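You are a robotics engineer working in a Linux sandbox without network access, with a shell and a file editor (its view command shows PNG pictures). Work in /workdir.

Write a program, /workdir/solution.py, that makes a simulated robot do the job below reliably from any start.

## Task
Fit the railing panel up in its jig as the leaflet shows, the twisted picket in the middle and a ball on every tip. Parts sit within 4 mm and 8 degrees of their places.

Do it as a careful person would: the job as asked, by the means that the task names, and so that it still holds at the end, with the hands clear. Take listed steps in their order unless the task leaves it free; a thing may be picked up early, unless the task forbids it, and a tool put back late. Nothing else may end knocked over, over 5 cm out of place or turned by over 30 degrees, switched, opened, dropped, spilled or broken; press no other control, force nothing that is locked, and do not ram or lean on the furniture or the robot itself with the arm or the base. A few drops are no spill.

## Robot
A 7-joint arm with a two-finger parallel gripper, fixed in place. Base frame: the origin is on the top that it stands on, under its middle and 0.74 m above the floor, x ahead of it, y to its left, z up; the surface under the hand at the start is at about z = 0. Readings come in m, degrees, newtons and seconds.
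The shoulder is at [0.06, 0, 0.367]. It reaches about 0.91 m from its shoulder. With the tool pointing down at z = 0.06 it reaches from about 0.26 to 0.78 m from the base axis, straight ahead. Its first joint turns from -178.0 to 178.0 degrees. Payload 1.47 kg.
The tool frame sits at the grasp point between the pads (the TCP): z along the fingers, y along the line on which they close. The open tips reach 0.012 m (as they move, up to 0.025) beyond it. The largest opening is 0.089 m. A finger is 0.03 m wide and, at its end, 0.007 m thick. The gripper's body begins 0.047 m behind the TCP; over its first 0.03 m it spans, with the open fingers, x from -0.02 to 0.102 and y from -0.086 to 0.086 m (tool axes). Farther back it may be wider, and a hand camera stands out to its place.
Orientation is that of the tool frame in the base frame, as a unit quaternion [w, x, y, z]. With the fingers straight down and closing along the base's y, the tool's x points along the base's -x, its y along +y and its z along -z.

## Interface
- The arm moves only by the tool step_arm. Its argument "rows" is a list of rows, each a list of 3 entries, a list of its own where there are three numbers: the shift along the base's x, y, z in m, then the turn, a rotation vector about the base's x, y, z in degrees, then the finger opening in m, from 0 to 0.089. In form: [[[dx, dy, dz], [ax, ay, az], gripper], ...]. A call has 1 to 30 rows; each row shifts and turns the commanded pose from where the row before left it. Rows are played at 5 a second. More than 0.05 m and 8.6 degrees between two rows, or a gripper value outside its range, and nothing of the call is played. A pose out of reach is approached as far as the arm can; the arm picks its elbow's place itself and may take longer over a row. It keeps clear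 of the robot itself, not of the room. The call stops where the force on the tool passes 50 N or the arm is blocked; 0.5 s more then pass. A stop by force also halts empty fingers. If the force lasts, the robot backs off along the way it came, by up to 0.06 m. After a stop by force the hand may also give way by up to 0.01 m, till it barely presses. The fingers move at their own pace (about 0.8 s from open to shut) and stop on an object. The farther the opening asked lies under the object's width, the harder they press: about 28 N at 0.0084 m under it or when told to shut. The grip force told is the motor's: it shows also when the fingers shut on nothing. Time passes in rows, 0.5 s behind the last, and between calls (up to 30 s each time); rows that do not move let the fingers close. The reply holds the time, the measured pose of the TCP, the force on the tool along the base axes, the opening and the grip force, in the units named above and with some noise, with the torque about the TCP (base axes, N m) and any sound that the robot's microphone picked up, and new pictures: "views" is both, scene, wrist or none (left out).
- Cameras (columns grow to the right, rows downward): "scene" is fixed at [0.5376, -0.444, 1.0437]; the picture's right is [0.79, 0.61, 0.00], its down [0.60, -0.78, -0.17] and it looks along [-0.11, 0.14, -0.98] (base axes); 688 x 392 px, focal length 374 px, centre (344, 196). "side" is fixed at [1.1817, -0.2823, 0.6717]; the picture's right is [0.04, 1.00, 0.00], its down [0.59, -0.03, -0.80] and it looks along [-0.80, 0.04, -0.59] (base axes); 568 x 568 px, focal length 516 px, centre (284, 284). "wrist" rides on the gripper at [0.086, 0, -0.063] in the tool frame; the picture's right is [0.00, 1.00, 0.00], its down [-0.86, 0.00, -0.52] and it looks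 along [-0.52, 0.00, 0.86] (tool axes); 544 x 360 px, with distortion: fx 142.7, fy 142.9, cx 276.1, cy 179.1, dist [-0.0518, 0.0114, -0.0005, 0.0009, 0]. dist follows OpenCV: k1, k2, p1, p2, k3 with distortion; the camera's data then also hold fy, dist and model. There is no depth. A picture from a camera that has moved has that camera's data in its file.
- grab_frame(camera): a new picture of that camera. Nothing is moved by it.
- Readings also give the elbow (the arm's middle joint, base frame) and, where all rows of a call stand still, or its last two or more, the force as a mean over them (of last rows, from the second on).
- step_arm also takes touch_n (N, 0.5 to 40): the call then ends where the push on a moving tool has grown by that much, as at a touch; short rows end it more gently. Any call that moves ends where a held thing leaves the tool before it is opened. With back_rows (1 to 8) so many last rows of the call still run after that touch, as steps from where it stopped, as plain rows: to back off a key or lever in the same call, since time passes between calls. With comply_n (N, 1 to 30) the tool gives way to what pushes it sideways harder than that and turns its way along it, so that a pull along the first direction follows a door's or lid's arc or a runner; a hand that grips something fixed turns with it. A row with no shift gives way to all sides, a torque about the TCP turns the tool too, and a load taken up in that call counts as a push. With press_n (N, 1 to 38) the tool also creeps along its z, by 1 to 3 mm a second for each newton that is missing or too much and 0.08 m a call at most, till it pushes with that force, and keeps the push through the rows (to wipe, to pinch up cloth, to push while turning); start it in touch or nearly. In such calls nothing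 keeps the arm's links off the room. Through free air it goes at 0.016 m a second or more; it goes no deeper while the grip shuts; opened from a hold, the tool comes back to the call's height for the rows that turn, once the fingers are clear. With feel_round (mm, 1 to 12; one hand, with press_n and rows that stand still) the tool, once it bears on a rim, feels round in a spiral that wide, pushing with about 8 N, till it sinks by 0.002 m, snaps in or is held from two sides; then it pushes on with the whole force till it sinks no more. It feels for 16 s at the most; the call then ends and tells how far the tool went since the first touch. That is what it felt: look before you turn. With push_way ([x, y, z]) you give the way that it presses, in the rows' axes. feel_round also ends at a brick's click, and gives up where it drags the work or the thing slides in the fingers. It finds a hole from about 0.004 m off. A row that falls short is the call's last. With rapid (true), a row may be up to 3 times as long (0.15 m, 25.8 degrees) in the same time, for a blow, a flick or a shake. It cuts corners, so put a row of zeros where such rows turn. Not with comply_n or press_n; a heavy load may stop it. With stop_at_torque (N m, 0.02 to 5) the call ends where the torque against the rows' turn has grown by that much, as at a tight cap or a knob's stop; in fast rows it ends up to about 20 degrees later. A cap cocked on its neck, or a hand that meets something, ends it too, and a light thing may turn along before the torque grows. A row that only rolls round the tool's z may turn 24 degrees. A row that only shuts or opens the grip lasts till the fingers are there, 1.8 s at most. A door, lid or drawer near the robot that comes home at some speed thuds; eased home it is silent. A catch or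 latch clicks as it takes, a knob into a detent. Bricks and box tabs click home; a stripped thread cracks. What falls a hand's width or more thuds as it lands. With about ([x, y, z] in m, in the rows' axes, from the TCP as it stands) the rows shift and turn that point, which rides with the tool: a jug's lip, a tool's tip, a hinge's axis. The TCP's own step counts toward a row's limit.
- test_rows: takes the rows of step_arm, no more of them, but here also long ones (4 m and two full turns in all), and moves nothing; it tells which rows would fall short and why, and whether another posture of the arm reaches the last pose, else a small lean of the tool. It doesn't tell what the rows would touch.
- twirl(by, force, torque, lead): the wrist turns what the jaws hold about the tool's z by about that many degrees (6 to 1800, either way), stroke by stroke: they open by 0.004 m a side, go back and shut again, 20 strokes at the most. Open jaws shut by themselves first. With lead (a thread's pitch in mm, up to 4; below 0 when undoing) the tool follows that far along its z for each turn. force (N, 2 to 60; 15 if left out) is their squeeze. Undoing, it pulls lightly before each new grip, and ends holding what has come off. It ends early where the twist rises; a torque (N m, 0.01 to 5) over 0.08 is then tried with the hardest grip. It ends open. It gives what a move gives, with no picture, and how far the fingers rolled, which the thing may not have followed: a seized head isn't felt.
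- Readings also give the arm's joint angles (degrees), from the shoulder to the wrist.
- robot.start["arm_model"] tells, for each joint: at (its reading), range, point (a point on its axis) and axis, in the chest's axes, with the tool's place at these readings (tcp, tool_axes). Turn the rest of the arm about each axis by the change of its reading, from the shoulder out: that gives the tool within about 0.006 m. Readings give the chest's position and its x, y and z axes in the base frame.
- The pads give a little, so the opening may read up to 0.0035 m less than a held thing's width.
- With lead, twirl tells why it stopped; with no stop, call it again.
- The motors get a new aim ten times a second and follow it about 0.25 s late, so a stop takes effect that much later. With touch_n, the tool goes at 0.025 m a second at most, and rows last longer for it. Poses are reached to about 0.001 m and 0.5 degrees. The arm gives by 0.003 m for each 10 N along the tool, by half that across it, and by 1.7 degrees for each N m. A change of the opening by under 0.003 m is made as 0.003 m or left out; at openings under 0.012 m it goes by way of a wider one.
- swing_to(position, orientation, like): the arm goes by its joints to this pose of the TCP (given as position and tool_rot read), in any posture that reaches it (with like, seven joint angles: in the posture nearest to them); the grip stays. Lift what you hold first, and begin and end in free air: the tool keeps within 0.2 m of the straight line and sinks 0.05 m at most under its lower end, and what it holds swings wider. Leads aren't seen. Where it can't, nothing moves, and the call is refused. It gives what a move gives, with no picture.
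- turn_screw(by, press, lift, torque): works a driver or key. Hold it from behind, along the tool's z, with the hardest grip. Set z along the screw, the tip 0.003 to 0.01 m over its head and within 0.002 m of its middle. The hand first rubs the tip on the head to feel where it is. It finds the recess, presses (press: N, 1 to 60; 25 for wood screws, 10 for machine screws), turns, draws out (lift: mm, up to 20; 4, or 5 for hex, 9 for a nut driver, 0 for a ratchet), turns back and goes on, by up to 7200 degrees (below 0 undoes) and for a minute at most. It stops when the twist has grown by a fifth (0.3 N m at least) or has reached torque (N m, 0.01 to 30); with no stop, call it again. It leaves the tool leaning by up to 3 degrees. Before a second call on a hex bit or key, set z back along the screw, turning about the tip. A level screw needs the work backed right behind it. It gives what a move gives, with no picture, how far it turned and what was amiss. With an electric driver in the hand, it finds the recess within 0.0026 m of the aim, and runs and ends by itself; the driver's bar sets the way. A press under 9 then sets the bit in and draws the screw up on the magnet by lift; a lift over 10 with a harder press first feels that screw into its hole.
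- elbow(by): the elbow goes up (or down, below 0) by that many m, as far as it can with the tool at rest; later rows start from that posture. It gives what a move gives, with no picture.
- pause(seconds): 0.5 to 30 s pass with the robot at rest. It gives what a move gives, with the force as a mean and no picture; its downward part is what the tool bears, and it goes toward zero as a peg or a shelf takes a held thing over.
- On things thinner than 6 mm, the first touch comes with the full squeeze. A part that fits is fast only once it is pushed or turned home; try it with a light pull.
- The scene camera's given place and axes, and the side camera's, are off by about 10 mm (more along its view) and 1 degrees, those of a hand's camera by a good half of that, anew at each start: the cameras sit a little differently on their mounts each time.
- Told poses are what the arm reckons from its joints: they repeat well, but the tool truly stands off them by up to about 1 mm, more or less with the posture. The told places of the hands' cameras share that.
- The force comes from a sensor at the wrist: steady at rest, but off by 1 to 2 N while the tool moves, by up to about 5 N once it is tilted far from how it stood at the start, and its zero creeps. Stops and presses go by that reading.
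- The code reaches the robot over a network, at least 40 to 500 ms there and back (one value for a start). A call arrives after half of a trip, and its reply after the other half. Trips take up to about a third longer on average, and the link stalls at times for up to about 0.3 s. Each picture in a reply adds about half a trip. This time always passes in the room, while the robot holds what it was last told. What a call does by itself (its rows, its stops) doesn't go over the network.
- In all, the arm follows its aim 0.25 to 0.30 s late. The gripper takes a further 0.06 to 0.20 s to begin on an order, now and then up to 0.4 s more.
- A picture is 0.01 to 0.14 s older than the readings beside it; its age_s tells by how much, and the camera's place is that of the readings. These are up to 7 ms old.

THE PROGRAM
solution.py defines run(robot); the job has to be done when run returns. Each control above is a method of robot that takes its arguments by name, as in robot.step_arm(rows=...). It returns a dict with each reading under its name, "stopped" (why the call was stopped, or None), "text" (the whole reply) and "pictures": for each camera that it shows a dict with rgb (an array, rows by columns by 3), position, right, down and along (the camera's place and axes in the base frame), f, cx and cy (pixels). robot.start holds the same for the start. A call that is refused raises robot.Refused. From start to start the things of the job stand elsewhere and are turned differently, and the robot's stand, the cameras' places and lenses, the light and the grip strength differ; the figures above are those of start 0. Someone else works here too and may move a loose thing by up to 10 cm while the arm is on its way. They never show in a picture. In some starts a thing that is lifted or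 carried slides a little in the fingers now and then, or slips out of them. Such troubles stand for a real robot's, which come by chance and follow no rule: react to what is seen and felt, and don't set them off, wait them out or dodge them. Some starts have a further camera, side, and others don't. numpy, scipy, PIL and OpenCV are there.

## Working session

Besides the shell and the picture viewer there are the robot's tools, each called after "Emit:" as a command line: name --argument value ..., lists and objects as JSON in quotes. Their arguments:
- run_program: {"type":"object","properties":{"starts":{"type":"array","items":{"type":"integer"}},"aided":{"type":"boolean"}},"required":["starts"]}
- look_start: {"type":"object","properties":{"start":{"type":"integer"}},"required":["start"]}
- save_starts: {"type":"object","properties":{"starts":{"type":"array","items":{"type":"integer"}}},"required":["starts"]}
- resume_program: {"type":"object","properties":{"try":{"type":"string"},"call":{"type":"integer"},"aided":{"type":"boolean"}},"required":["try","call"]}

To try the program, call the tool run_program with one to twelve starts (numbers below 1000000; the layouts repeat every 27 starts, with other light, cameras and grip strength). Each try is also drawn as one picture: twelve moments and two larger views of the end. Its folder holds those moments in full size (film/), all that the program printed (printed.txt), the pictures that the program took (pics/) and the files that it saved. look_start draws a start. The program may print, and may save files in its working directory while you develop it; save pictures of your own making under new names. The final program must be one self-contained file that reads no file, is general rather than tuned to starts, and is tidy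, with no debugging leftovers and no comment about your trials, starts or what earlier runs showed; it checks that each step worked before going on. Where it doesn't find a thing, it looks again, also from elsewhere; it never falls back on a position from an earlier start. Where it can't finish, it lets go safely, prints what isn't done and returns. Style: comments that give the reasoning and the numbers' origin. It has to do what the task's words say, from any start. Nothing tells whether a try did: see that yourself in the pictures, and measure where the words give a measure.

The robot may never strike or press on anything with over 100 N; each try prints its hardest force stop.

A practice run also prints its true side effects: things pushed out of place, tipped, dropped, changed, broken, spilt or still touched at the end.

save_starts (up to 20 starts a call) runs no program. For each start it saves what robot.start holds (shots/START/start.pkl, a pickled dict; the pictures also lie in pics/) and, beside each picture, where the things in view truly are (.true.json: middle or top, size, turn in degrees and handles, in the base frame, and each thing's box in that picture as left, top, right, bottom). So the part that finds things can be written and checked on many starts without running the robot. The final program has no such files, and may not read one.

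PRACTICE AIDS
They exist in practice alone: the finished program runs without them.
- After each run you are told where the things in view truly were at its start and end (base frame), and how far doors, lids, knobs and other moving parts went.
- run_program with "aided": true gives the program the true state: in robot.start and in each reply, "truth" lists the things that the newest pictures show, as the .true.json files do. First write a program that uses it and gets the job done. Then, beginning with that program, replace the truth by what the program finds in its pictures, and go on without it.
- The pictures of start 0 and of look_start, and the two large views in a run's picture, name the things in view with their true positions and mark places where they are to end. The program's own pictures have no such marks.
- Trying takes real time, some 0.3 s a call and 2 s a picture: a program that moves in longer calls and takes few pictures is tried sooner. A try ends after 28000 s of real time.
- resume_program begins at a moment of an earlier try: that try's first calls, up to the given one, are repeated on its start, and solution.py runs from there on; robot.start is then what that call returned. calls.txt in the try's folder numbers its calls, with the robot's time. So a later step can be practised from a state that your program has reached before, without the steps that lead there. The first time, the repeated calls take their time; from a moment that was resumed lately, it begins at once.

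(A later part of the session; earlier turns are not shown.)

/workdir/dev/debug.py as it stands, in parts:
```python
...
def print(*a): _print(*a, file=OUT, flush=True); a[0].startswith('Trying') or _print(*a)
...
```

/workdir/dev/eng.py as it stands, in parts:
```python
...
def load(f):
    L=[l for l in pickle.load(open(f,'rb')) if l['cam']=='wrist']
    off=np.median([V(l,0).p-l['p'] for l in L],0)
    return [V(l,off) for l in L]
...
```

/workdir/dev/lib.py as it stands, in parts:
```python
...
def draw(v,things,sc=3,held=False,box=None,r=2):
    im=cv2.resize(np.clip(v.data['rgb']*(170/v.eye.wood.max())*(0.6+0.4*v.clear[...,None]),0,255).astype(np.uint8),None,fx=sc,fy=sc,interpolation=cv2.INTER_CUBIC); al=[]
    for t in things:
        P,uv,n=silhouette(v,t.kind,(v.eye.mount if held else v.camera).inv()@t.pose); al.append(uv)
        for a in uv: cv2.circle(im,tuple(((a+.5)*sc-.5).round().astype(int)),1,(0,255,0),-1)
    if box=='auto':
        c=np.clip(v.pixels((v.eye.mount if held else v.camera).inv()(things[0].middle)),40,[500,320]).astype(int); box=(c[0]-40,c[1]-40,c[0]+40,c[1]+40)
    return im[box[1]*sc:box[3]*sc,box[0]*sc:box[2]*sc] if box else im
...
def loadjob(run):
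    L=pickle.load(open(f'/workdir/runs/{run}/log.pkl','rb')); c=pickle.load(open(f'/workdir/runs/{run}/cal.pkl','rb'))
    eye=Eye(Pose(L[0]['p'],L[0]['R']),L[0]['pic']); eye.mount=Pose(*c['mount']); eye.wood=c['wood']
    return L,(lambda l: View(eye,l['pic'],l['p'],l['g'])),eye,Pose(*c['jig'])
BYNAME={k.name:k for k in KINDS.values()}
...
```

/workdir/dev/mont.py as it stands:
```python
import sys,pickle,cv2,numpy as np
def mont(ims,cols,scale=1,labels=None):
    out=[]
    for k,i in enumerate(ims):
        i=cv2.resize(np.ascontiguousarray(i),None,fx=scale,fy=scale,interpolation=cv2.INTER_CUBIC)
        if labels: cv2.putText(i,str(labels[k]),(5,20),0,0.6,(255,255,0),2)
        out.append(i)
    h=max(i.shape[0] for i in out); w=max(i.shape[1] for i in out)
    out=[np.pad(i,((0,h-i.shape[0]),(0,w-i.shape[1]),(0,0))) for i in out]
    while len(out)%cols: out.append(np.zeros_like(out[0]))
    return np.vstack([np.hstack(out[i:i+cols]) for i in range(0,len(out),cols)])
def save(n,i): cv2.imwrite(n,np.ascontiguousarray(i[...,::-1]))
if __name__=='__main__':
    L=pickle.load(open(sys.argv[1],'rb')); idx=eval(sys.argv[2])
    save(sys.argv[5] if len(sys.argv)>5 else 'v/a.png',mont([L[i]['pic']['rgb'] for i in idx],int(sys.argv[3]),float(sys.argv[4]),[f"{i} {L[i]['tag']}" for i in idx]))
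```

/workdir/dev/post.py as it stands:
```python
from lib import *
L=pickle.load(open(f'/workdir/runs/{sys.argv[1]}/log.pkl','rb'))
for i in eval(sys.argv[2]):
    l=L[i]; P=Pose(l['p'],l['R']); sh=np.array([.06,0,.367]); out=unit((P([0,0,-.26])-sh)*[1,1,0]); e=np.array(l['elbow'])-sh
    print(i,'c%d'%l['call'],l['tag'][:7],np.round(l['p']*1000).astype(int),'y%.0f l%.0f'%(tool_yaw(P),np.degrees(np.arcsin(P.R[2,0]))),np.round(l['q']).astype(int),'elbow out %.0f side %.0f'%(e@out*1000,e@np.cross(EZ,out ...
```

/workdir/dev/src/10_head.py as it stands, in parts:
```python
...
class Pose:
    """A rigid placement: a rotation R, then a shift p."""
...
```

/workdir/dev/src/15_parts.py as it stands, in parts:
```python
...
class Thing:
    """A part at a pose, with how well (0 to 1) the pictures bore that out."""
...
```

```bash
cd /workdir && cat dev/lib.py; ls runs/029_start3; grep -n "STOP\|TEXT" runs/029_start3/dbg.txt | head -30; python3 dev/post.py 029_start3 "range(len(L))" | awk '{print}' | tail -130 | head -90
```

```text
import glob,pickle,sys,time
sys.path.insert(0,'/workdir/dev')
from mont import mont,save
for f in sorted(glob.glob('/workdir/dev/src/*.py')): exec(compile(open(f).read(),f,'exec'))
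np.set_printoptions(suppress=True,linewidth=170,precision=1)
KINDS={'tube':TUBE,'flat':FLAT,'post':POST,'plain':PLAIN,'twisted':TWISTED,'shoe':SHOE,'large':LARGE,'small':SMALL}
def truth(l):
    out=[]
    for t in l['truth']:
        for k,K in KINDS.items():
            if k in t['name']:
                c=np.array(t['centre'],float)
                if K in(SHOE,LARGE,SMALL) and t['tilt']<20: c[2]-=t['size'][2]/2
                th=Thing(K,Pose(c,turn(EZ,t['yaw']))); th.t=t; out.append(th)
    return out
def loadrun(run,cal=True):
    L=pickle.load(open(f'/workdir/runs/{run}/log.pkl','rb')); eye=Eye(Pose(L[0]['p'],L[0]['R']),L[0]['pic'])
    mk=lambda l: View(eye,l['pic'],l['p'],l['g'])
    v=mk(L[0]); jig=blue_plates(v)[0][1]; eye.wood=wood_colour(v,jig); j0=jig
    if cal: jig,s=calibrate([mk(l) for l in L if l['tag'] in('survey','cal')][:11],jig); print(run,'jig',j0.p*1000,jig.p*1000,'%.2f'%heading(jig.R[:,0]),'mount',(eye.mount.p-eye.told.p)*1000,rotvec(eye.mount.R@eye.told.R.T)*10,'sup %.2f'%s)
    return L,mk,eye,jig
def draw(v,things,sc=3,held=False,box=None,r=2):
    im=cv2.resize(np.clip(v.data['rgb']*(170/v.eye.wood.max())*(0.6+0.4*v.clear[...,None]),0,255).astype(np.uint8),None,fx=sc,fy=sc,interpolation=cv2.INTER_CUBIC); al=[]
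    for t in things:
        P,uv,n=silhouette(v,t.kind,(v.eye.mount if held else v.camera).inv()@t.pose); al.append(uv)
        for a in uv: cv2.circle(im,tuple(((a+.5)*sc-.5).round().astype(int)),1,(0,255,0),-1)
    if box=='auto':
        c=np.clip(v.pixels((v.eye.mount if held else v.camera).inv()(things[0].middle)),40,[500,320]).astype(int); box=(c[0]-40,c[1]-40,c[0]+40,c[1]+40)
    return im[box[1]*sc:box[3]*sc,box[0]*sc:box[2]*sc] if box else im
RUNS=['018_start1','018_start9','021_start20','021_start12','021_start5','021_start23']
def loadjob(run):
    L=pickle.load(open(f'/workdir/runs/{run}/log.pkl','rb')); c=pickle.load(open(f'/workdir/runs/{run}/cal.pkl','rb'))
    eye=Eye(Pose(L[0]['p'],L[0]['R']),L[0]['pic']); eye.mount=Pose(*c['mount']); eye.wood=c['wood']
    return L,(lambda l: View(eye,l['pic'],l['p'],l['g'])),eye,Pose(*c['jig'])
BYNAME={k.name:k for k in KINDS.values()}
def tracked(l): n,p,R=l['thing']; return Thing(BYNAME[n],Pose(p,R))
cal.pkl
calls.txt
dbg.txt
film
film.png
log.pkl
pics
printed.txt
solution.py
63:[c181 v49] STOP step_arm stopped in row 4: the held thing left the tool; the commanded pose is now the measured one
73:[c215 v61] TEXT step_arm heard: thud
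102:[c316 v99] STOP step_arm stopped in row 4: the held thing left the tool; the commanded pose is now the measured one
134:[c407 v125] STOP step_arm stopped in row 4: the held thing left the tool; the commanded pose is now the measured one
158:[c480 v146] TEXT step_arm heard: thud, thud
159:[c480 v146] STOP step_arm stopped in row 15: the held thing left the tool; the commanded pose is now the measured one
172:[c524 v159] TEXT step_arm the upper arm leant on something, up to 158 N
173:[c524 v159] STOP step_arm stopped in row 4: the arm was blocked (upper arm on something outside); the commanded pose is now th
177:[c542 v162] TEXT step_arm the upper arm leant on something, up to 108 N
178:[c542 v162] STOP step_arm stopped in row 3: the arm was blocked (upper arm on something outside); the commanded pose is now th
182:[c562 v165] TEXT step_arm the upper arm leant on something, up to 54 N
183:[c562 v165] STOP step_arm stopped in row 5: the arm was blocked (upper arm on something outside); the commanded pose is now th
190:[c596 v172] TEXT step_arm the upper arm leant on something, up to 35 N
191:[c596 v172] STOP step_arm stopped in row 3: the arm was blocked (upper arm on something outside); the commanded pose is now th
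195:[c616 v175] TEXT step_arm the upper arm leant on something, up to 34 N
196:[c616 v175] STOP step_arm stopped in row 4: the arm was blocked (upper arm on something outside); the commanded pose is now th
203:[c649 v182] TEXT step_arm the upper arm leant on something, up to 42 N
204:[c649 v182] STOP step_arm stopped in row 3: the arm was blocked (upper arm on something outside); the commanded pose is now th
208:[c669 v185] TEXT step_arm the upper arm leant on something, up to 43 N
209:[c669 v185] STOP step_arm stopped in row 4: the arm was blocked (upper arm on something outside); the commanded pose is now th
216:[c702 v192] TEXT step_arm the upper arm leant on something, up to 37 N
217:[c702 v192] STOP step_arm stopped in row 3: the arm was blocked (upper arm on something outside); the commanded pose is now th
221:[c722 v195] TEXT step_arm the upper arm leant on something, up to 36 N
222:[c722 v195] STOP step_arm stopped in row 4: the arm was blocked (upper arm on something outside); the commanded pose is now th
229:[c756 v202] TEXT step_arm the upper arm leant on something, up to 36 N
230:[c756 v202] STOP step_arm stopped in row 3: the arm was blocked (upper arm on something outside); the commanded pose is now th
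234:[c776 v205] TEXT step_arm the upper arm leant on something, up to 34 N
235:[c776 v205] STOP step_arm stopped in row 5: the arm was blocked (upper arm on something outside); the commanded pose is now th
242:[c818 v212] TEXT step_arm the upper arm leant on something, up to 26 N
243:[c818 v212] STOP step_arm stopped in row 3: the arm was blocked (upper arm on something outside); the commanded pose is now th
150 c489 look_ro [ 639 -224  301] y180 l25 [-31  16   8 109  14  32 -34] elbow out 132 side -5
151 c490 look_ro [ 639 -424  301] y180 l25 [-46  38   8  76  14  48 -48] elbow out 220 side -7
152 c491 look_ro [ 708 -244  301] y90 l20 [ -1  46 -25  62  -2  69  73] elbow out 242 side 32
153 c493 look_ro [ 429 -285  301] y90 l20 [-15  -6 -16 131 -26  46  76] elbow out 25 side -10
154 c495 look_ro [ 270 -335  281] y180 l0 [-27 -13 -30 137  -8  54 -52] elbow out -4 side -33
155 c498 look_ro [ 269 -365  280] y135 l-0 [-58  -6  -2 132   0  54 -15] elbow out 21 side -1
156 c499 look_ro [ 280 -334  281] y-0 l-0 [-67 -10  10 136   2  54 121] elbow out -1 side 10
157 c505 approac [ 780 -167  142] y183 l22 [-15  53   1  76  12  30 -27] elbow out 266 side 6
158 c506 approac [ 802 -166   86] y183 l22 [-14  64   0  65  11  30 -25] elbow out 287 side 6
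159 c511 fetch [ 824 -165   30] y182 l22 [-13  80   0  46  10  34 -23] elbow out 298 side 6
160 c532 inspect [ 495 -265  271] y90 l-0 [-152  -93   66  107   86  114   12] elbow out 189 side 230
161 c539 inspect [ 494 -334  250] y90 l-15 [-173  -84   75   87   87  120   10] elbow out 225 side 190
162 c541 look_ro [ 410 -275  282] y180 l20 [-145  -89   65  134   92  110  -95] elbow out 90 side 282
163 c550 inspect [ 494 -265  271] y90 l-0 [-152  -93   66  107   86  114   11] elbow out 189 side 230
164 c557 inspect [ 494 -335  251] y90 l-15 [-173  -84   75   87   87  120   10] elbow out 225 side 190
165 c559 look_ro [ 429 -304  281] y180 l20 [-150  -88   67  128   95  109  -95] elbow out 113 side 274
166 c566 inspect [ 495 -265  270] y90 l-0 [-157 -103   58  106   94  124   12] elbow out 206 side 212
167 c568 inspect [ 495 -334  251] y90 l-15 [-174  -89   70   87   93  125   10] elbow out 232 side 185
168 c570 look_ro [ 469 -344  301] y180 l20 [-160  -88   66  115   99  111  -90] elbow out 158 side 251
169 c571 look_ro [ 639 -224  301] y180 l25 [-147  -91   68  104  109  102  -65] elbow out 193 side 226
170 c585 inspect [ 495 -265  271] y90 l0 [-152  -94   65  107   86  115   12] elbow out 189 side 229
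171 c592 inspect [ 495 -335  251] y90 l-15 [-173  -83   76   87   86  119   10] elbow out 224 side 189
172 c594 look_ro [ 410 -275  282] y180 l20 [-145  -89   65  134   93  110  -96] elbow out 89 side 283
173 c604 inspect [ 494 -265  271] y90 l0 [-152  -94   66  107   86  114   12] elbow out 189 side 230
174 c611 inspect [ 494 -334  251] y90 l-15 [-173  -84   75   87   87  120   10] elbow out 225 side 190
175 c613 look_ro [ 429 -304  282] y180 l20 [-150  -88   67  128   95  109  -94] elbow out 113 side 274
176 c620 inspect [ 495 -264  271] y90 l-0 [-157 -103   58  107   95  125   12] elbow out 205 side 212
177 c622 inspect [ 494 -335  251] y90 l-15 [-174  -90   69   87   94  126   10] elbow out 232 side 185
178 c624 look_ro [ 469 -344  301] y180 l20 [-160  -88   66  115   99  112  -90] elbow out 159 side 250
179 c625 look_ro [ 639 -224  301] y180 l25 [-147  -91   68  104  110  102  -64] elbow out 193 side 227
180 c639 inspect [ 494 -264  271] y90 l-0 [-151  -93   66  107   86  114   12] elbow out 189 side 230
181 c646 inspect [ 495 -335  251] y90 l-15 [-173  -84   75   87   87  120   10] elbow out 225 side 189
182 c648 look_ro [ 410 -275  282] y180 l20 [-145  -89   65  134   92  110  -95] elbow out 90 side 283
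183 c657 inspect [ 495 -265  271] y90 l-0 [-152  -94   65  107   86  115   11] elbow out 189 side 229
184 c664 inspect [ 494 -334  251] y90 l-15 [-173  -83   76   87   86  119   10] elbow out 225 side 190
185 c666 look_ro [ 429 -304  282] y180 l20 [-150  -88   67  128   94  108  -94] elbow out 112 side 274
186 c673 inspect [ 495 -265  271] y90 l0 [-157 -103   58  107   94  124   12] elbow out 206 side 212
187 c675 inspect [ 494 -335  251] y90 l-15 [-175  -90   69   87   94  126   10] elbow out 232 side 185
188 c677 look_ro [ 469 -344  301] y180 l20 [-160  -88   67  115   99  111  -90] elbow out 156 side 251
189 c678 look_ro [ 639 -224  300] y180 l25 [-146  -91   68  105  110  101  -65] elbow out 192 side 226
190 c692 inspect [ 495 -265  271] y90 l0 [-152  -93   66  107   86  114   12] elbow out 189 side 230
191 c699 inspect [ 494 -335  251] y90 l-15 [-173  -84   75   87   87  120   10] elbow out 225 side 190
192 c701 look_ro [ 409 -275  282] y180 l20 [-144  -89   65  134   92  109  -95] elbow out 88 side 283
193 c710 inspect [ 495 -265  271] y90 l0 [-152  -93   66  107   86  114   12] elbow out 190 side 230
194 c717 inspect [ 494 -334  251] y90 l-15 [-172  -84   75   87   87  120   10] elbow out 224 side 190
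195 c719 look_ro [ 429 -304  282] y180 l20 [-150  -88   67  128   95  109  -94] elbow out 112 side 274
196 c726 inspect [ 495 -264  271] y90 l-0 [-157 -103   57  107   95  125   12] elbow out 206 side 212
197 c728 inspect [ 494 -335  251] y90 l-15 [-175  -90   69   87   94  126   10] elbow out 232 side 185
198 c730 look_ro [ 469 -344  302] y180 l20 [-160  -88   67  115   99  112  -90] elbow out 158 side 250
199 c731 look_ro [ 639 -224  301] y180 l25 [-146  -91   69  104  109  102  -64] elbow out 193 side 227
200 c745 inspect [ 495 -265  271] y90 l0 [-152  -93   66  107   86  114   12] elbow out 190 side 230
201 c752 inspect [ 495 -335  251] y90 l-15 [-173  -84   75   87   87  120   10] elbow out 225 side 190
202 c754 look_ro [ 409 -276  281] y180 l20 [-145  -89   65  134   93  110  -96] elbow out 89 side 283
203 c764 inspect [ 494 -265  271] y90 l0 [-152  -94   65  107   86  115   11] elbow out 189 side 229
204 c771 inspect [ 495 -335  251] y90 l-15 [-172  -83   76   87   86  119   10] elbow out 225 side 190
205 c773 look_ro [ 429 -304  282] y180 l20 [-150  -87   68  128   94  108  -94] elbow out 111 side 274
206 c784 inspect [ 495 -264  271] y90 l0 [-151  -93   66  107   86  114   12] elbow out 189 side 231
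207 c791 inspect [ 495 -335  251] y90 l-15 [-173  -84   75   86   87  120   10] elbow out 225 side 189
208 c793 look_ro [ 469 -344  301] y180 l20 [-158  -84   69  115   96  107  -90] elbow out 150 side 253
209 c794 look_ro [ 639 -224  301] y180 l25 [-145  -88   70  104  107   99  -65] elbow out 189 side 228
210 c808 inspect [ 495 -265  271] y90 l-0 [-152  -93   66  106   86  114   12] elbow out 189 side 230
211 c815 inspect [ 494 -335  251] y90 l-15 [-173  -84   75   87   87  120   10] elbow out 225 side 189
212 c817 look_ro [ 410 -275  282] y180 l20 [-145  -89   65  134   92  110  -95] elbow out 88 side 283
213 c826 inspect [ 494 -265  271] y90 l0 [-152  -94   66  107   86  114   11] elbow out 189 side 230
214 c833 inspect [ 494 -335  251] y90 l-15 [-173  -84   75   87   87  120   10] elbow out 225 side 189
215 c835 look_ro [ 429 -304  281] y180 l20 [-150  -88   67  128   95  109  -94] elbow out 113 side 274
216 c842 inspect [ 495 -265  271] y90 l-0 [-157 -103   57  107   95  125   12] elbow out 206 side 212
217 c844 inspect [ 495 -335  251] y90 l-15 [-174  -89   70   87   93  125   10] elbow out 232 side 186
218 c846 look_ro [ 469 -344  301] y180 l20 [-160  -88   66  115   99  112  -90] elbow out 159 side 250
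219 c847 look_ro [ 639 -224  301] y180 l25 [-147  -91   68  104  110  102  -64] elbow out 193 side 226
220 c861 inspect [ 494 -265  271] y90 l-0 [-152  -93   66  107   86  114   12] elbow out 189 side 230
221 c868 inspect [ 494 -335  251] y90 l-15 [-173  -84   75   86   87  120   10] elbow out 225 side 190
222 c870 look_ro [ 410 -276  281] y180 l20 [-145  -89   65  134   92  109  -95] elbow out 88 side 283
223 c879 inspect [ 494 -265  271] y90 l0 [-152  -94   65  107   86  115   11] elbow out 190 side 229
224 c886 inspect [ 494 -335  251] y90 l-15 [-173  -84   75   87   87  120   10] elbow out 225 side 190
225 c888 look_ro [ 429 -304  282] y180 l20 [-150  -88   67  128   95  109  -95] elbow out 113 side 274
226 c901 inspect [ 494 -265  271] y90 l0 [-151  -93   66  107   85  114   12] elbow out 187 side 231
227 c908 inspect [ 494 -335  251] y90 l-15 [-173  -84   75   87   87  120   10] elbow out 225 side 189
228 c910 look_ro [ 469 -344  302] y180 l20 [-158  -84   69  115   96  108  -90] elbow out 151 side 252
229 c911 look_ro [ 639 -224  301] y180 l25 [-146  -88   71  104  107   99  -65] elbow out 189 side 228
230 c925 inspect [ 495 -265  271] y90 l-0 [-152  -94   65  106   86  115   12] elbow out 191 side 229
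231 c932 inspect [ 494 -335  251] y90 l-15 [-172  -83   76   87   86  119   10] elbow out 225 side 190
232 c934 look_ro [ 410 -275  282] y180 l20 [-145  -89   65  134   92  110  -95] elbow out 90 side 283
233 c943 inspect [ 494 -264  271] y90 l0 [-152  -94   66  107   86  114   12] elbow out 189 side 230
234 c950 inspect [ 494 -335  251] y90 l-15 [-173  -84   75   87   87  120   10] elbow out 225 side 189
235 c952 look_ro [ 429 -304  282] y180 l20 [-150  -88   67  128   95  109  -94] elbow out 112 side 274
236 c963 inspect [ 494 -265  271] y90 l0 [-151  -93   66  107   86  114   12] elbow out 188 side 231
237 c970 inspect [ 494 -335  251] y90 l-15 [-173  -84   75   87   87  120   10] elbow out 225 side 190
238 c972 look_ro [ 468 -344  301] y180 l20 [-159  -85   68  115   96  108  -90] elbow out 152 side 252
239 c973 look_ro [ 638 -224  301] y180 l25 [-146  -88   70  104  107   99  -65] elbow out 189 side 228
```

```bash
cd /workdir && python3 - <<'E'
import pickle,json
d=pickle.load(open('shots/0/start.pkl','rb')) if __import__('os').path.exists('shots/0/start.pkl') else None
print(d['arm_model'])
print([k for k in d])
E
ls shots | head -40; cat runs/029_start3/calls.txt | sed -n 505,535p | cut -c1-260
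```

```text
{'at': [-65.43, 1.95, 0.51, 109.23, -0.02, 68.82, 115.07], 'range': [[-175.0, 175.0], [-116.0, 118.0], [-175.0, 175.0], [-3.0, 181.0], [-175.0, 175.0], [-95.0, 178.0], [-175.0, 175.0]], 'point': [[0.06, 0.0, 0.0], [0.06, 0.0, 0.0], [0.0642, -0.0091, 0.2929], [0.0864, -0.0566, 0.2911], [0.2337, -0.3712, 0.2396], [0.2337, -0.3712, 0.2396], [0.2659, -0.44, 0.1426]], 'axis': [[0.0, 0.0, 1.0], [0.9094, 0.4158, 0.0], [0.0142, -0.031, 0.9994], [0.9057, 0.424, 0.0003], [0.3954, -0.8444, -0.3614], [0.9056, 0.4241, 0.0], [-0.0001, 0.0, -1.0]], 'slides': [False, False, False, False, False, False, False], 'tcp': [0.2659, -0.44, -0.0072], 'tool_axes': [[-1.0, -0.0004, 0.0001], [-0.0004, 1.0, 0.0], [-0.0001, 0.0, -1.0]]}
['stopped', 'text', 'time', 'position', 'tool_rot', 'wrist_force', 'wrist_torque', 'grip_width', 'finger_force', 'joint angles', 'elbow', 'chest position', 'chest axes', 'pictures', 'arm_model']
0
1
10
11
12
13
14
15
16
17
18
19
2
20
21
22
23
24
25
26
3
4
5
6
7
8
9
505 1115.7 s step_arm
506 1117.3 s step_arm
507 1118.7 s step_arm
508 1120.0 s step_arm
509 1121.3 s step_arm
510 1122.6 s step_arm
511 1125.7 s step_arm
512 1127.8 s step_arm
513 1129.3 s step_arm
514 1129.7 s test_rows
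515 1133.8 s step_arm
516 1135.1 s swing_to
517 1136.2 s swing_to
518 1137.3 s step_arm
519 1139.4 s step_arm
520 1141.3 s step_arm
521 1142.8 s step_arm
522 1143.1 s test_rows
523 1149.9 s step_arm
524 1152.5 s step_arm
525 1154.0 s step_arm
526 1158.8 s step_arm
527 1160.2 s swing_to
528 1161.7 s swing_to
529 1163.0 s swing_to
530 1164.0 s swing_to
531 1164.9 s swing_to
532 1166.0 s step_arm
533 1167.0 s swing_to
534 1167.9 s swing_to
535 1168.8 s swing_to
```

```bash
cd /workdir && grep -n "leant" runs/029_start23/dbg.txt | head -3; grep -n "leant" runs/029_start10/dbg.txt | head; echo; awk '/\[c(50[5-9]|51[0-9]|52[0-9]|53[0-3]) /' runs/029_start23/dbg.txt | cut -c1-200; python3 dev/post.py 029_start23 "[i for i in range(len(L)) if 480<L[i]['call']<560]"; echo;  awk '/\[c(34[0-9]|35[0-9]|36[0-3]) /' runs/029_start10/dbg.txt | cut -c1-200; python3 dev/post.py 029_start10 "[i for i in range(len(L)) if 330<L[i]['call']<390]"; sed -n 165,173p runs/029_start3/dbg.txt | cut -c1-200
```

```text
170:[c530 v130] TEXT step_arm the upper arm leant on something, up to 154 N
124:[c358 v93] TEXT step_arm the upper arm leant on something, up to 33 N
127:[c359 v93] TEXT step_arm the upper arm leant on something, up to 9 N

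[c509 v127] ROUND 7s kept 2 of 3; missing 1; large[ 592 -107  19](z0.17 h-120) 0.64
[c509 v127]    UNSEEN small ball finial [0.623, -0.074, 0.02] -120.0 0
[c510 v127] FETCH t=1169 large[ 592 -107  19](z0.17 h-120) 0.64 cost 7 [ 592 -107   25] y240 l0
[c513 v128]    track 0.69  d [-1.1 -1.2 -0.2] err[-2.4  2.9 -0. ] tilt 79
[c514 v129]    track 0.67  d [-0.2 -1.1 -0.1] err[-2.5  1.7 -0.1] tilt 79
[c519 v130]    track 0.59  d [-0.5 -1.9 -0.1] err[-3.3 -0.  -0.3] tilt 79
[c520 v130]    width 35.5
[c526 v130]    set_down  dz 0.1 [ 590 -104   25] y120 l-0
[c528 v130] LAID 0s large[ 590 -104  18](z0.17 h120) 1.00
[c529 v130] FETCH t=1216 large[ 590 -104  18](z0.17 h120) 1.00 cost 0 [ 590 -105   27] y120 l55
[c530 v130] TEXT step_arm the upper arm leant on something, up to 154 N
[c530 v130] STOP step_arm stopped in row 9: the arm was blocked (upper arm on something outside); the commanded pose is now th
118 c481 fetch [ 574 -122   28] y63 l55 [ 10  64  -8  80 -39  75 146] elbow out 286 side 12
119 c494 approac [ 569 -124  154] y167 l-0 [-25  25  12 115  -8  41   4] elbow out 168 side -22
120 c497 look_ro [ 409 -274  280] y180 l20 [-37 -10  -5 141  22  36 -58] elbow out -0 side -4
121 c498 look_ro [ 580 -154  280] y180 l25 [-25   4   8 129  17  24 -32] elbow out 73 side 1
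122 c499 look_ro [ 578 -354  280] y180 l25 [-42  21   4 105  23  36 -54] elbow out 152 side 2
123 c500 look_ro [ 650 -174  280] y90 l20 [  9  29 -23  91 -10  58  84] elbow out 184 side 33
124 c502 look_ro [ 370 -213  280] y90 l20 [-13 -21 -13 148 -32  48  85] elbow out -54 side -21
125 c504 look_ro [ 210 -264  261] y180 l0 [-14 -39 -44 154 -30  60 -35] elbow out -81 side -138
126 c507 look_ro [ 209 -294  260] y135 l-0 [-58 -22  -5 151  -2  52 -16] elbow out -63 side -9
127 c508 look_ro [ 220 -262  260] y0 l-0 [-79 -29  20 154  12  54 112] elbow out -88 side 52
128 c513 approac [ 591 -108  145] y239 l-0 [-20  28   9 111  -7  41 -66] elbow out 184 side -20
129 c514 approac [ 590 -108   85] y244 l0 [-20  36   9 111  -9  34 -69] elbow out 212 side -24
130 c519 fetch [ 590 -109   24] y243 l0 [-19  44   7 109 -11  27 -67] elbow out 241 side -24
131 c533 look_ro [ 429 -304  279] y180 l19 [ 126    3 -170  134   23   38  -60] elbow out 35 side 5
132 c538 look_ro [ 600 -184  280] y180 l25 [ 48  30 -76 119  61  44 -62] elbow out 99 side 135
133 c543 look_ro [ 598 -384  280] y180 l25 [-35  27  -5  95  27  41 -57] elbow out 179 side 16
134 c544 look_ro [ 669 -203  280] y90 l20 [ 15  38 -37  83   3  60  74] elbow out 206 side 63
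135 c547 look_ro [ 390 -244  280] y90 l20 [-20 -14  -9 143 -29  45  81] elbow out -20 side -11
136 c548 look_ro [ 230 -294  260] y180 l0 [ -9 -30 -49 147 -27  57 -38] elbow out -44 side -117
137 c552 look_ro [ 229 -324  260] y135 l-0 [-66 -15   3 144   1  51 -18] elbow out -25 side 5
138 c553 look_ro [ 239 -293  260] y-0 l-0 [-82 -21  23 148  10  52 113] elbow out -48 side 42
139 c555 look_ro [ 469 -343  300] y180 l20 [-43   5  -1 121  21  42 -58] elbow out 76 side 4
140 c556 look_ro [ 640 -224  300] y180 l25 [-29  16   6 109  15  32 -35] elbow out 133 side -2
141 c557 look_ro [ 639 -424  301] y180 l25 [-43  37   4  76  19  49 -50] elbow out 220 side 2
142 c558 look_ro [ 710 -244  300] y90 l20 [  2  48 -29  61   2  70  72] elbow out 245 side 39

[c340 v90] ROUND 5s kept 4 of 4; missing 0; large[ 489 -166  18](z0.17 h41) 0.65
[c341 v90] FETCH t=691 large[ 489 -166  18](z0.17 h41) 0.65 cost 6 [ 489 -166   24] y221 l0
[c344 v91]    track 0.80  d [-1.3  1.  -0.4] err[-2.2 -0.2 -1.2] tilt 80
[c345 v92]    track 0.86  d [-0.  -0.3 -0.3] err[-2.4 -0.2 -1.5] tilt 80
[c348 v93]    track 0.60  d [-0.3  0.   0.3] err[-2.7 -0.3 -1.2] tilt 80
[c349 v93]    width 35.6
[c354 v93]    set_down  dz 0.1 [ 487 -164   24] y210 l-0
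[c356 v93] LAID 0s large[ 489 -164  17](z0.17 h30) 1.00
[c357 v93] FETCH t=724 large[ 489 -164  17](z0.17 h30) 1.00 cost 12 [ 488 -165   26] y30 l55
[c358 v93] TEXT step_arm the upper arm leant on something, up to 33 N
[c358 v93] STOP step_arm stopped in row 29: the arm was blocked (upper arm on something outside); the commanded pose is now t
[c359 v93] TEXT step_arm the upper arm leant on something, up to 9 N
87 c332 look_ro [ 369 -214  278] y90 l20 [-18 -21  -8 149 -29  46  83] elbow out -54 side -11
88 c333 look_ro [ 210 -265  260] y180 l0 [-10 -42 -49 153 -35  62 -32] elbow out -77 side -159
89 c337 look_ro [ 208 -294  259] y135 l0 [-69 -22   6 151   3  52 -20] elbow out -64 side 12
90 c338 look_ro [ 219 -263  259] y-0 l0 [-91 -32  32 154  20  56 105] elbow out -84 side 86
91 c344 approac [ 488 -166  144] y220 l-0 [-17  16  -4 131   2  33 -63] elbow out 131 side 5
92 c345 approac [ 486 -165   83] y212 l-0 [-16  25  -4 131   4  24 -56] elbow out 171 side 10
93 c348 fetch [ 487 -165   23] y209 l-0 [-17  35  -3 128   6  16 -55] elbow out 211 side 12
94 c361 look_ro [ 429 -303  279] y180 l20 [ 111    4 -155  134   26   38  -63] elbow out 33 side 11
95 c365 look_ro [ 600 -184  279] y180 l25 [ 45  25 -70 120  55  39 -59] elbow out 98 side 112
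96 c370 look_ro [ 598 -385  279] y180 l25 [-36  27  -3  96  26  41 -57] elbow out 179 side 14
97 c371 look_ro [ 669 -204  278] y90 l20 [ 14  38 -36  83   2  59  74] elbow out 206 side 60
98 c374 look_ro [ 389 -244  279] y90 l20 [-20 -14  -9 143 -28  44  80] elbow out -21 side -10
99 c375 look_ro [ 229 -295  260] y180 l-0 [-10 -30 -48 148 -27  56 -38] elbow out -44 side -115
100 c379 look_ro [ 229 -324  259] y135 l0 [-63 -15   1 144   0  50 -18] elbow out -25 side 2
101 c380 look_ro [ 239 -293  259] y-0 l0 [-82 -21  23 148  10  52 114] elbow out -47 side 42
102 c385 approac [ 490 -164  143] y210 l-0 [-25  16   4 131  -2  33 -49] elbow out 131 side -6
103 c386 approac [ 488 -164   82] y209 l-0 [-26  25   5 131  -5  24 -46] elbow out 172 side -12
104 c389 fetch [ 486 -164   22] y212 l-0 [-26  35   4 129  -7  16 -47] elbow out 212 side -13
[c505 v157]    track 0.58  d [-0.6  0.  -0.1] err[4.6 1.6 1.4] tilt 90
[c506 v158]    track 0.63  d [-0.  -0.4 -0.1] err[4.5 1.4 1.3] tilt 90
[c511 v159]    track 0.52  d [-1.1 -0.4  0.2] err[3.4 0.9 1.5] tilt 90
[c512 v159]    width 25.6
[c519 v159]    set_down  dz 2.1 [ 611 -128   32] y300 l22
[c521 v159] LAID 0s small[ 609 -124  13](z0.00 h120) 1.00
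[c522 v159] FETCH t=1143 small[ 609 -124  13](z0.00 h120) 1.00 cost 0 [ 605 -117   28] y120 l55
[c524 v159] TEXT step_arm the upper arm leant on something, up to 158 N
[c524 v159] STOP step_arm stopped in row 4: the arm was blocked (upper arm on something outside); the commanded pose is now th
```

```bash
cd /workdir && sed -n 1,70p runs/029_start0/dbg.txt | uniq | cut -c1-190 | awk 'NR<22 || NR>38'; python3 dev/post.py 029_start0 "range(26,60)"
```

```text
[c13 v5] jig [ 430.1 -263.9    0.4] 0.23 mount [ 7.4  0.8 -5.2]
[c29 v13] ROUND 18s kept 0 of 0; missing 0; end p[ 171 -374  99] 0.89; end p[ 170 -324  99] 0.82; plain[ 170 -173  96] 0.79; plain[ 170 -274  95] 0.78; plain[ 170 -223  96] 0.67; tube [ 419 
[c30 v13] FETCH t=72 tube [ 419 -364  11] 0.87 cost 4 [ 419 -364   24] y176 l0
[c32 v14]    track 0.92 holes 0.85 roll 0 d [-0.   1.3 -0.1] err[0.1 0.4 1.3] tilt 0
[c33 v15]    track 0.93 holes 0.87 roll 0 d [-0.2 -0.1 -0.2] err[-0.1  0.3  1.1] tilt 0
[c38 v16]    track 0.98 holes 0.97 roll -0 d [ 0.4 -0.1  0.4] err[0.3 0.3 1.5] tilt 0
[c39 v16]    width 30.0
[c42 v17]    held 0.86 d [ 0.5 -0.  -0.6] [ 0. -0.  0.] err[ 1.1 -0.3  1.4] tilt 0
[c45 v17]    insert (0, 0) dz 1.4 [ 429 -264   34] y180 l0
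[c49 v18]    inplace 0.67 tube rail [ 0.5 -0.6  0.5]
[c50 v18] FETCH t=132 large[ 668 -294  34] 0.87 cost 0 [ 668 -294   34] y156 l0
[c53 v19]    track 0.80  d [ 0.8 -0.5 -0.1] err[ 0.5 -0.3  0.2] tilt 0
[c54 v20]    track 0.81  d [-0.6  0.6 -0.1] err[-0.1  0.3  0.1] tilt 0
[c56 v21]    track 0.39  d [-1.7  0.6  0.6] err[-1.9  0.9  0.7] tilt 0
[c57 v21]    width 35.3
[c62 v21]    set_down  dz -0.6 [ 529 -163   34] y150 l0
[c64 v21] LAID 0s large[ 530 -164  35] 1.00
[c65 v21] FETCH t=160 shoe[ 735 -340  4] 1.00 cost 16 [ 731 -339   28] y155 l16
[c67 v22]    track 1.00  d [-0.8 -0.1 -0.4] err[-0.8  0.7 -1.2] tilt 0
[c68 v23]    track 1.00  d [-0.4  0.3 -0.2] err[-1.3  1.  -1.4] tilt 0
[c70 v24]    track 0.85  d [-0.5  0.   0.1] err[-1.8  1.  -1.4] tilt 0
[c135 v29]    insert (0, 0) dz 33.3 [ 559 -265  198] y0 l2
[c141 v29]    insert (1, 0) dz 33.4 [ 562 -266  198] y0 l1
[c147 v29]    insert (-1, 0) dz 32.7 [ 557 -265  197] y0 l1
[c152 v29]    insert (0, 1) dz 32.5 [ 558 -261  197] y-0 l2
[c157 v29]    insert (0, -1) dz 32.2 [ 559 -266  197] y0 l2
[c162 v29]    insert (2, 0) dz 32.4 [ 565 -265  197] y-0 l1
[c167 v29]    insert (-2, 0) dz 32.1 [ 556 -265  197] y-0 l1
[c170 v30]    held 0.70 d [-0.9 -0.3 -0.4] [ 0.2 -0.6 -0. ] err[ 2.8  0.  34.6] tilt 1
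[c175 v30]    insert (0, 0) dz 33.2 [ 560 -264  198] y0 l2
[c181 v30]    insert (1, 0) dz 32.7 [ 562 -264  197] y0 l2
[c187 v30]    insert (-1, 0) dz 32.6 [ 558 -264  197] y-0 l2
[c192 v30]    insert (0, 1) dz 32.4 [ 560 -262  197] y-0 l2
[c198 v30]    insert (0, -1) dz 32.3 [ 559 -268  197] y0 l2
[c204 v30]    insert (2, 0) dz 32.2 [ 564 -264  196] y0 l2
[c208 v30]    insert (-2, 0) dz 32.3 [ 554 -266  197] y-0 l2
Trying again: the end post does not go in
[c218 v31]    NOT IN PLACE 0.14 end post [ 0.3 -2.6 -0.3]
[c220 v32]    NOT IN PLACE 0.11 end post [-0.9 -0.1 -0.1]
[c233 v40] ROUND 7s kept 12 of 12; missing 0; end p[ 73 -337  20](z0.19 h4) 0.87
[c234 v40] FETCH t=436 end p[ 73 -337  20](z0.19 h4) 0.87 cost 18 [  73 -337   33] y4 l8
[c236 v41]    track 0.86  d [ 3.4 -0.1  1.4] err[-0.8  0.2 -0.7] tilt 100
[c237 v42]    track 0.84  d [-0.2  0.2  1.8] err[-1.   0.4  1.1] tilt 100
[c239 v43]    track 0.86  d [ 0.6 -0.1  0.6] err[-0.4  0.3  1.7] tilt 100
[c240 v43]    width 19.9
[c245 v43]    set_down  dz 6.0 [  53 -345   29] y-30 l20
[c247 v43] LAID 0s end p[ 50 -344  11](z0.00 h-30) 1.00
[c248 v43] FETCH t=470 end p[ 50 -344  11](z0.00 h-30) 1.00 cost 0 [ -19 -304   28] y150 l55
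Trying again: out of reach, approached as far as the arm can
26 c83 approac [ 170 -323  225] y0 l-0 [-65 -16  -6 152  -2  44 110] elbow out -29 side -8
27 c85 fetch [ 170 -324  165] y0 l-0 [-65  -6  -7 155  -1  31 109] elbow out 21 side -4
28 c89 measure [ 560 -324  226] y0 l-0 [-42  30  11  94  -6  57 151] elbow out 190 side -20
29 c129 measure [ 558 -204  226] y0 l1 [-30  20   8 108  -4  53 160] elbow out 149 side -12
30 c170 measure [ 558 -324  224] y-0 l2 [-34  30   2  92  -3  58 149] elbow out 193 side -4
31 c218 inspect [ 560 -264  271] y90 l-0 [-27  21  -1  99   0  60  62] elbow out 154 side 1
32 c220 inspect [ 560 -333  251] y90 l-15 [-38  37   0  76  12  76  48] elbow out 220 side 3
33 c222 look_ro [ 471 -344  301] y180 l20 [-49   5   6 120  20  42 -58] elbow out 77 side 2
34 c223 look_ro [ 640 -223  301] y180 l25 [-33  16  11 109  12  32 -32] elbow out 132 side -8
35 c224 look_ro [ 640 -423  301] y180 l25 [-47  38  10  76  13  48 -47] elbow out 220 side -12
36 c225 look_ro [ 710 -243  301] y90 l20 [ -2  46 -23  61  -3  70  74] elbow out 244 side 29
37 c227 look_ro [ 430 -284  301] y90 l20 [-16  -6 -15 131 -26  47  76] elbow out 25 side -8
38 c229 look_ro [ 271 -334  282] y180 l-0 [-24 -13 -32 136  -8  55 -51] elbow out -2 side -35
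39 c232 look_ro [ 271 -364  281] y135 l-0 [-58  -6  -1 132   0  55 -15] elbow out 21 side -1
40 c233 look_ro [ 280 -334  280] y0 l-0 [-63 -10   6 136   1  54 122] elbow out 0 side 6
41 c236 approac [  90 -335  153] y3 l8 [-78  -4  -4 155 -16  31 109] elbow out 32 side -3
42 c237 approac [  86 -336   94] y4 l8 [-78   9  -7 155 -23  18 114] elbow out 96 side -4
43 c239 fetch [  76 -335   35] y4 l8 [-76  23 -12 152 -32   7 121] elbow out 161 side 2Traceback (most recent call last):
  File "/workdir/dev/post.py", line 4, in <module>
    l=L[i]; P=Pose(l['p'],l['R']); sh=np.array([.06,0,.367]); out=unit((P([0,0,-.26])-sh)*[1,1,0]); e=np.array(l['elbow'])-sh
      ~^^^
IndexError: list index out of range
```

```bash
cd /workdir && sed -n 22,38p runs/029_start0/dbg.txt | cut -c1-170; cat > dev/t20.py <<'E'
from lib import *
L,mk,eye,jig=loadjob('029_start0')
for i in (27,28,29,30): print(i,L[i]['g'],L[i]['p'],[ (t['name'],t['centre'],t['tilt']) for t in L[i]['truth'] if 'post' in t['name']])
ims=[]
for i in (28,29):
    n,p,R=L[i]['held']; ims.append(draw(mk(L[i]),[Thing(BYNAME[n],Pose(p,R))],sc=3,held=True,box=(150,100,400,360)))
save(np.hstack(ims),'/workdir/dev/o.png') if False else cv2.imwrite('/workdir/dev/o.png',np.hstack(ims)[...,::-1])
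E
python3 dev/t20.py
```

```text
[c71 v24]    width 28.8
[c76 v24]    set_down  dz -1.5 [ 568 -363   28] y150 l16
[c78 v24] LAID 0s shoe[ 570 -364  5] 1.00
[c79 v24] FETCH t=186 end p[ 170 -324  99] 0.82 cost 72 [ 170 -324  165] y0 l0
[c82 v25]    track 0.94  d [ 0.8 -0.5 -0.7] err[ 0.7 -0.5 -0.1] tilt 0
[c83 v26]    track 0.90  d [ 1.6 -0.  -0.5] err[ 1.5 -0.1  0.1] tilt 0
[c85 v27]    track 0.85  d [ 1.9  0.1 -0.4] err[1.8 0.  0.2] tilt 0
[c86 v27]    width 19.9
[c89 v28]    held 0.66 d [-2.2 -0.1  1.1] [ 0.2 -1.   0. ] err[ 2.2  0.2 36.3] tilt 0
[c94 v28]    insert (0, 0) dz 34.1 [ 560 -265  200] y0 l1
[c99 v28]    insert (1, 0) dz 34.4 [ 563 -265  200] y0 l1
[c104 v28]    insert (-1, 0) dz 33.5 [ 557 -266  199] y0 l1
[c109 v28]    insert (0, 1) dz 33.0 [ 561 -262  199] y-0 l1
[c114 v28]    insert (0, -1) dz 32.9 [ 560 -268  199] y0 l1
[c120 v28]    insert (2, 0) dz 32.6 [ 566 -266  198] y0 l1
[c126 v28]    insert (-2, 0) dz 31.5 [ 557 -265  197] y-0 l1
[c129 v29]    held 0.64 d [-1.2  0.4 -1.3] [-0.2 -0.8  0. ] err[ 1.8 -0.1 35.5] tilt 1
27 0.0397 [ 0.2 -0.3  0.2] [('end post', [0.17, -0.374, 0.098], 0), ('end post', [0.17, -0.324, 0.098], 0)]
28 0.012 [ 0.6 -0.3  0.2] [('end post', [0.17, -0.374, 0.098], 0), ('end post', [0.56, -0.324, 0.122], 0)]
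29 0.012 [ 0.6 -0.2  0.2] [('end post', [0.17, -0.374, 0.098], 0), ('end post', [0.559, -0.204, 0.125], 1)]
30 0.012 [ 0.6 -0.3  0.2] [('end post', [0.17, -0.374, 0.098], 0), ('end post', [0.558, -0.325, 0.124], 1)]
```

View /workdir/dev/o.png

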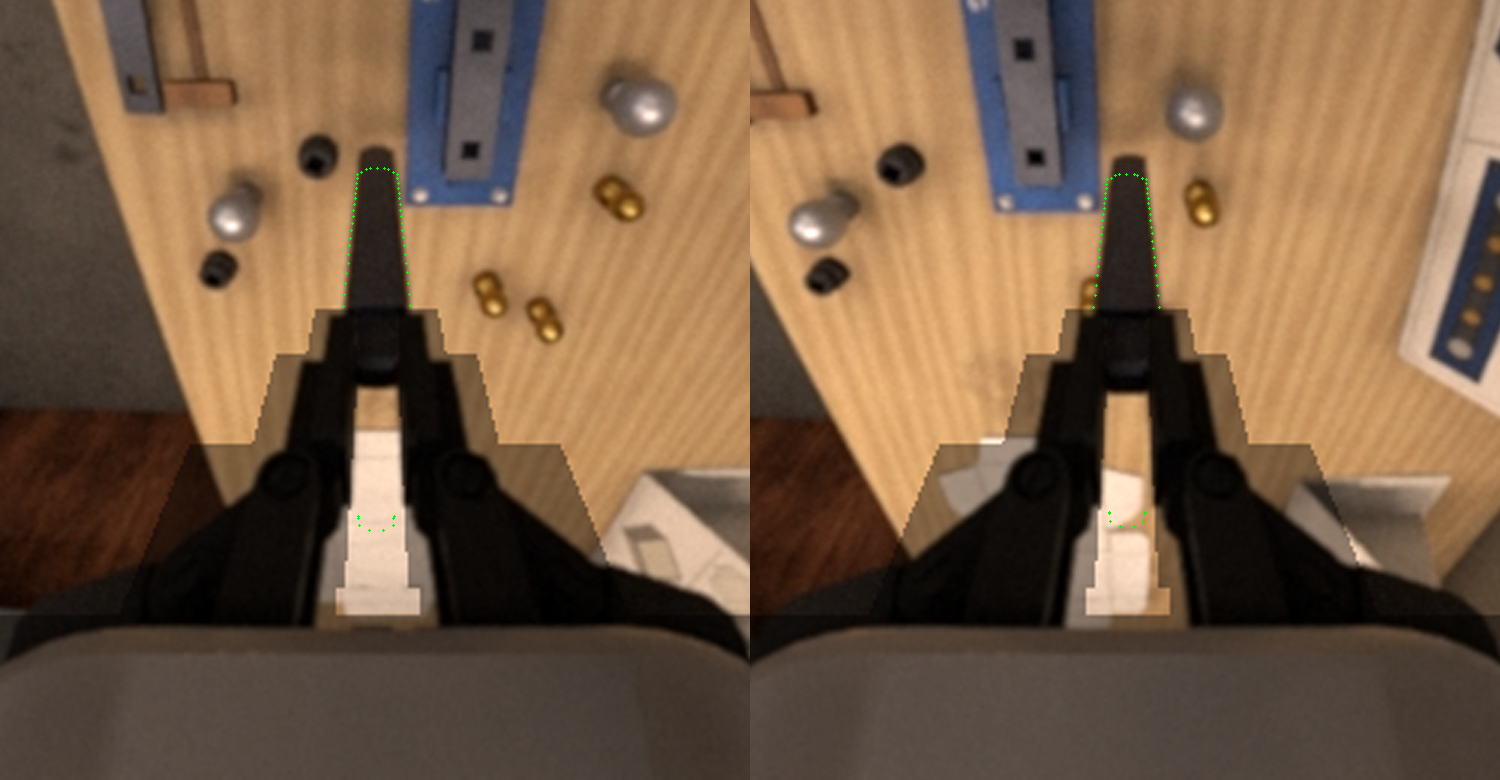

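```bash
cd /workdir && python3 - <<'E'
import pickle,numpy as np
for s in range(27):
    d=pickle.load(open(f'shots/{s}/start.pkl','rb')); print(s,np.round(d['chest axes'],2).ravel().tolist()==[1,0,0,0,1,0,0,0,1],np.round(d['position'],2),np.round(d['joint angles']).astype(int),list(d['pictures']))
E
grep -h "   held" runs/02[4-9]*/dbg.txt | sed 's/.*held/held/' | python3 -c "
import sys,re
for l in sys.stdin:
    m=re.search(r'err\[(.*?)\]',l); d=re.search(r'd \[(.*?)\] \[(.*?)\]',l)
    if m and (abs(float(m[1].split()[2]))>3 or abs(float(d[1].split()[2]))>3 or abs(float(d[2].split()[1]))>3): print(l.strip())
"; cat dev/ed.py
```

```text
0 True [ 0.27 -0.44  0.36] [-65   2   0 109   0  69 115] ['scene', 'wrist', 'side']
1 True [ 0.1  -0.43  0.36] [-87  -9   3 121   1  68  96] ['scene', 'wrist', 'side']
2 True [ 0.32 -0.3   0.35] [-55 -16   6 130   2  66 130] ['scene', 'wrist', 'side']
3 True [ 0.33 -0.39  0.36] [-54   1  -1 111   0  68 125] ['scene', 'wrist', 'side']
4 True [ 0.17 -0.39  0.29] [-78  -9   4 134   1  55 106] ['scene', 'wrist', 'side']
5 True [ 0.29 -0.28  0.34] [-55 -20   5 135   2  65 128] ['scene', 'wrist', 'side']
6 True [ 0.43 -0.18  0.31] [-44 -11  17 132   4  59 151] ['scene', 'wrist', 'side']
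7 True [ 0.28 -0.37  0.3 ] [-62  -6   3 128   0  57 120] ['scene', 'wrist', 'side']
8 True [ 0.24 -0.47  0.3 ] [-67   8  -2 111   0  60 110] ['scene', 'wrist', 'side']
9 True [0.44 0.03 0.34] [  82  -47  -61  130  -40   80 -140] ['scene', 'wrist', 'side']
10 True [0.46 0.04 0.32] [  87  -41  -68  128  -39   74 -142] ['scene', 'wrist', 'side']
11 True [ 0.51 -0.16  0.28] [  6   5 -26 120   2  56 159] ['scene', 'wrist', 'side']
12 True [ 0.19 -0.35  0.36] [-74 -19   4 131   1  68 109] ['scene', 'wrist', 'side']
13 True [ 0.13 -0.41  0.28] [-84  -8   4 133   1  54 100] ['scene', 'wrist', 'side']
14 True [ 0.23 -0.38  0.37] [-70 -11   4 122   1  69 114] ['scene', 'wrist', 'side']
15 True [ 0.27 -0.29  0.27] [-60 -16   6 144   2  52 125] ['scene', 'wrist', 'side']
16 True [ 0.31 -0.18  0.29] [-52 -31  15 151   9  60 137] ['scene', 'wrist', 'side']
17 True [ 0.2  -0.44  0.34] [-74  -3   2 118   0  64 107] ['scene', 'wrist', 'side']
18 True [ 0.16 -0.41  0.27] [-78  -4   2 132   0  52 103] ['scene', 'wrist', 'side']
19 True [0.42 0.04 0.31] [  48  -25  -39  139  -17   62 -159] ['scene', 'wrist', 'side']
20 True [ 0.18 -0.32  0.34] [-42 -30 -24 139 -12  69 121] ['scene', 'wrist', 'side']
21 True [ 0.43 -0.16  0.31] [-50 -12  26 132   6  59 152] ['scene', 'wrist', 'side']
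22 True [ 0.48 -0.23  0.27] [-31   6   2 120   0  54 151] ['scene', 'wrist', 'side']
23 True [ 0.47 -0.02  0.35] [  80  -41  -66  122  -37   80 -152] ['scene', 'wrist', 'side']
24 True [0.45 0.29 0.31] [  27    4   10  115   -1   61 -143] ['scene', 'wrist', 'side']
25 True [ 0.46 -0.08  0.36] [-99 -50  64 122  44  86 131] ['scene', 'wrist', 'side']
26 True [ 0.19 -0.45  0.3 ] [-73   1   0 119   0  60 106] ['scene', 'wrist', 'side']
held 0.96 d [-1.5 -0.  -0.1] [ 0.  -3.3  0. ] err[ 1.9  1.4 -1.3] tilt 0
held 0.87 d [-3.1  0.3  2.4] [-0.1 -3.8 -0. ] err[ 1.3  0.  -0.4] tilt 5
held 0.66 d [-2.2 -0.1  1.1] [ 0.2 -1.   0. ] err[ 2.2  0.2 36.3] tilt 0
held 0.64 d [-1.2  0.4 -1.3] [-0.2 -0.8  0. ] err[ 1.8 -0.1 35.5] tilt 1
held 0.70 d [-0.9 -0.3 -0.4] [ 0.2 -0.6 -0. ] err[ 2.8  0.  34.6] tilt 1
held 0.94 d [-1.4 -0.  -0.6] [-0.  -3.5 -0. ] err[ 1.8  1.3 -2.4] tilt 0
held 0.66 d [ 1.4  0.3 -3.5] [-0.   0.5  0.3] err[ 0.2 -0.3  1.3] tilt 0
held 0.87 d [-2.9 -0.3 -4.9] [0.  0.3 0.1] err[ 0.6 -0.2  7.5] tilt 0
held 0.67 d [-0.2 -1.  -1. ] [0.4 0.1 0.4] err[-0.5 -0.2  3.1] tilt 1
held 0.97 d [-1.4  0.4 -0.4] [-0.  -3.8 -0. ] err[ 1.6  1.  -0.3] tilt 0
held 0.85 d [-0.2  0.3  3.9] [0.  0.6 0. ] err[ 1.   0.7 -0.1] tilt 0
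held 0.58 d [-0.4 -0.4 -2.5] [ 0.1 -0.2  0.3] err[-0.  -1.1  6.9] tilt 1
def sub(f,a,b,n=1):
    s=open(f).read(); assert s.count(a)>=1,(f,a); assert n==0 or s.count(a)==n,(f,a,s.count(a)); open(f,'w').write(s.replace(a,b))
def cut(f,a,b,new):
    s=open(f).read(); i=s.index(a); j=s.index(b,i) if b else len(s); open(f,'w').write(s[:i]+new+s[j:])
H,P,A,V,F,R,J=('/workdir/dev/src/'+n+'.py' for n in ('10_head','15_parts','20_arm','30_vision','35_find','38_room','40_job')); D='/workdir/dev/debug.py'
```

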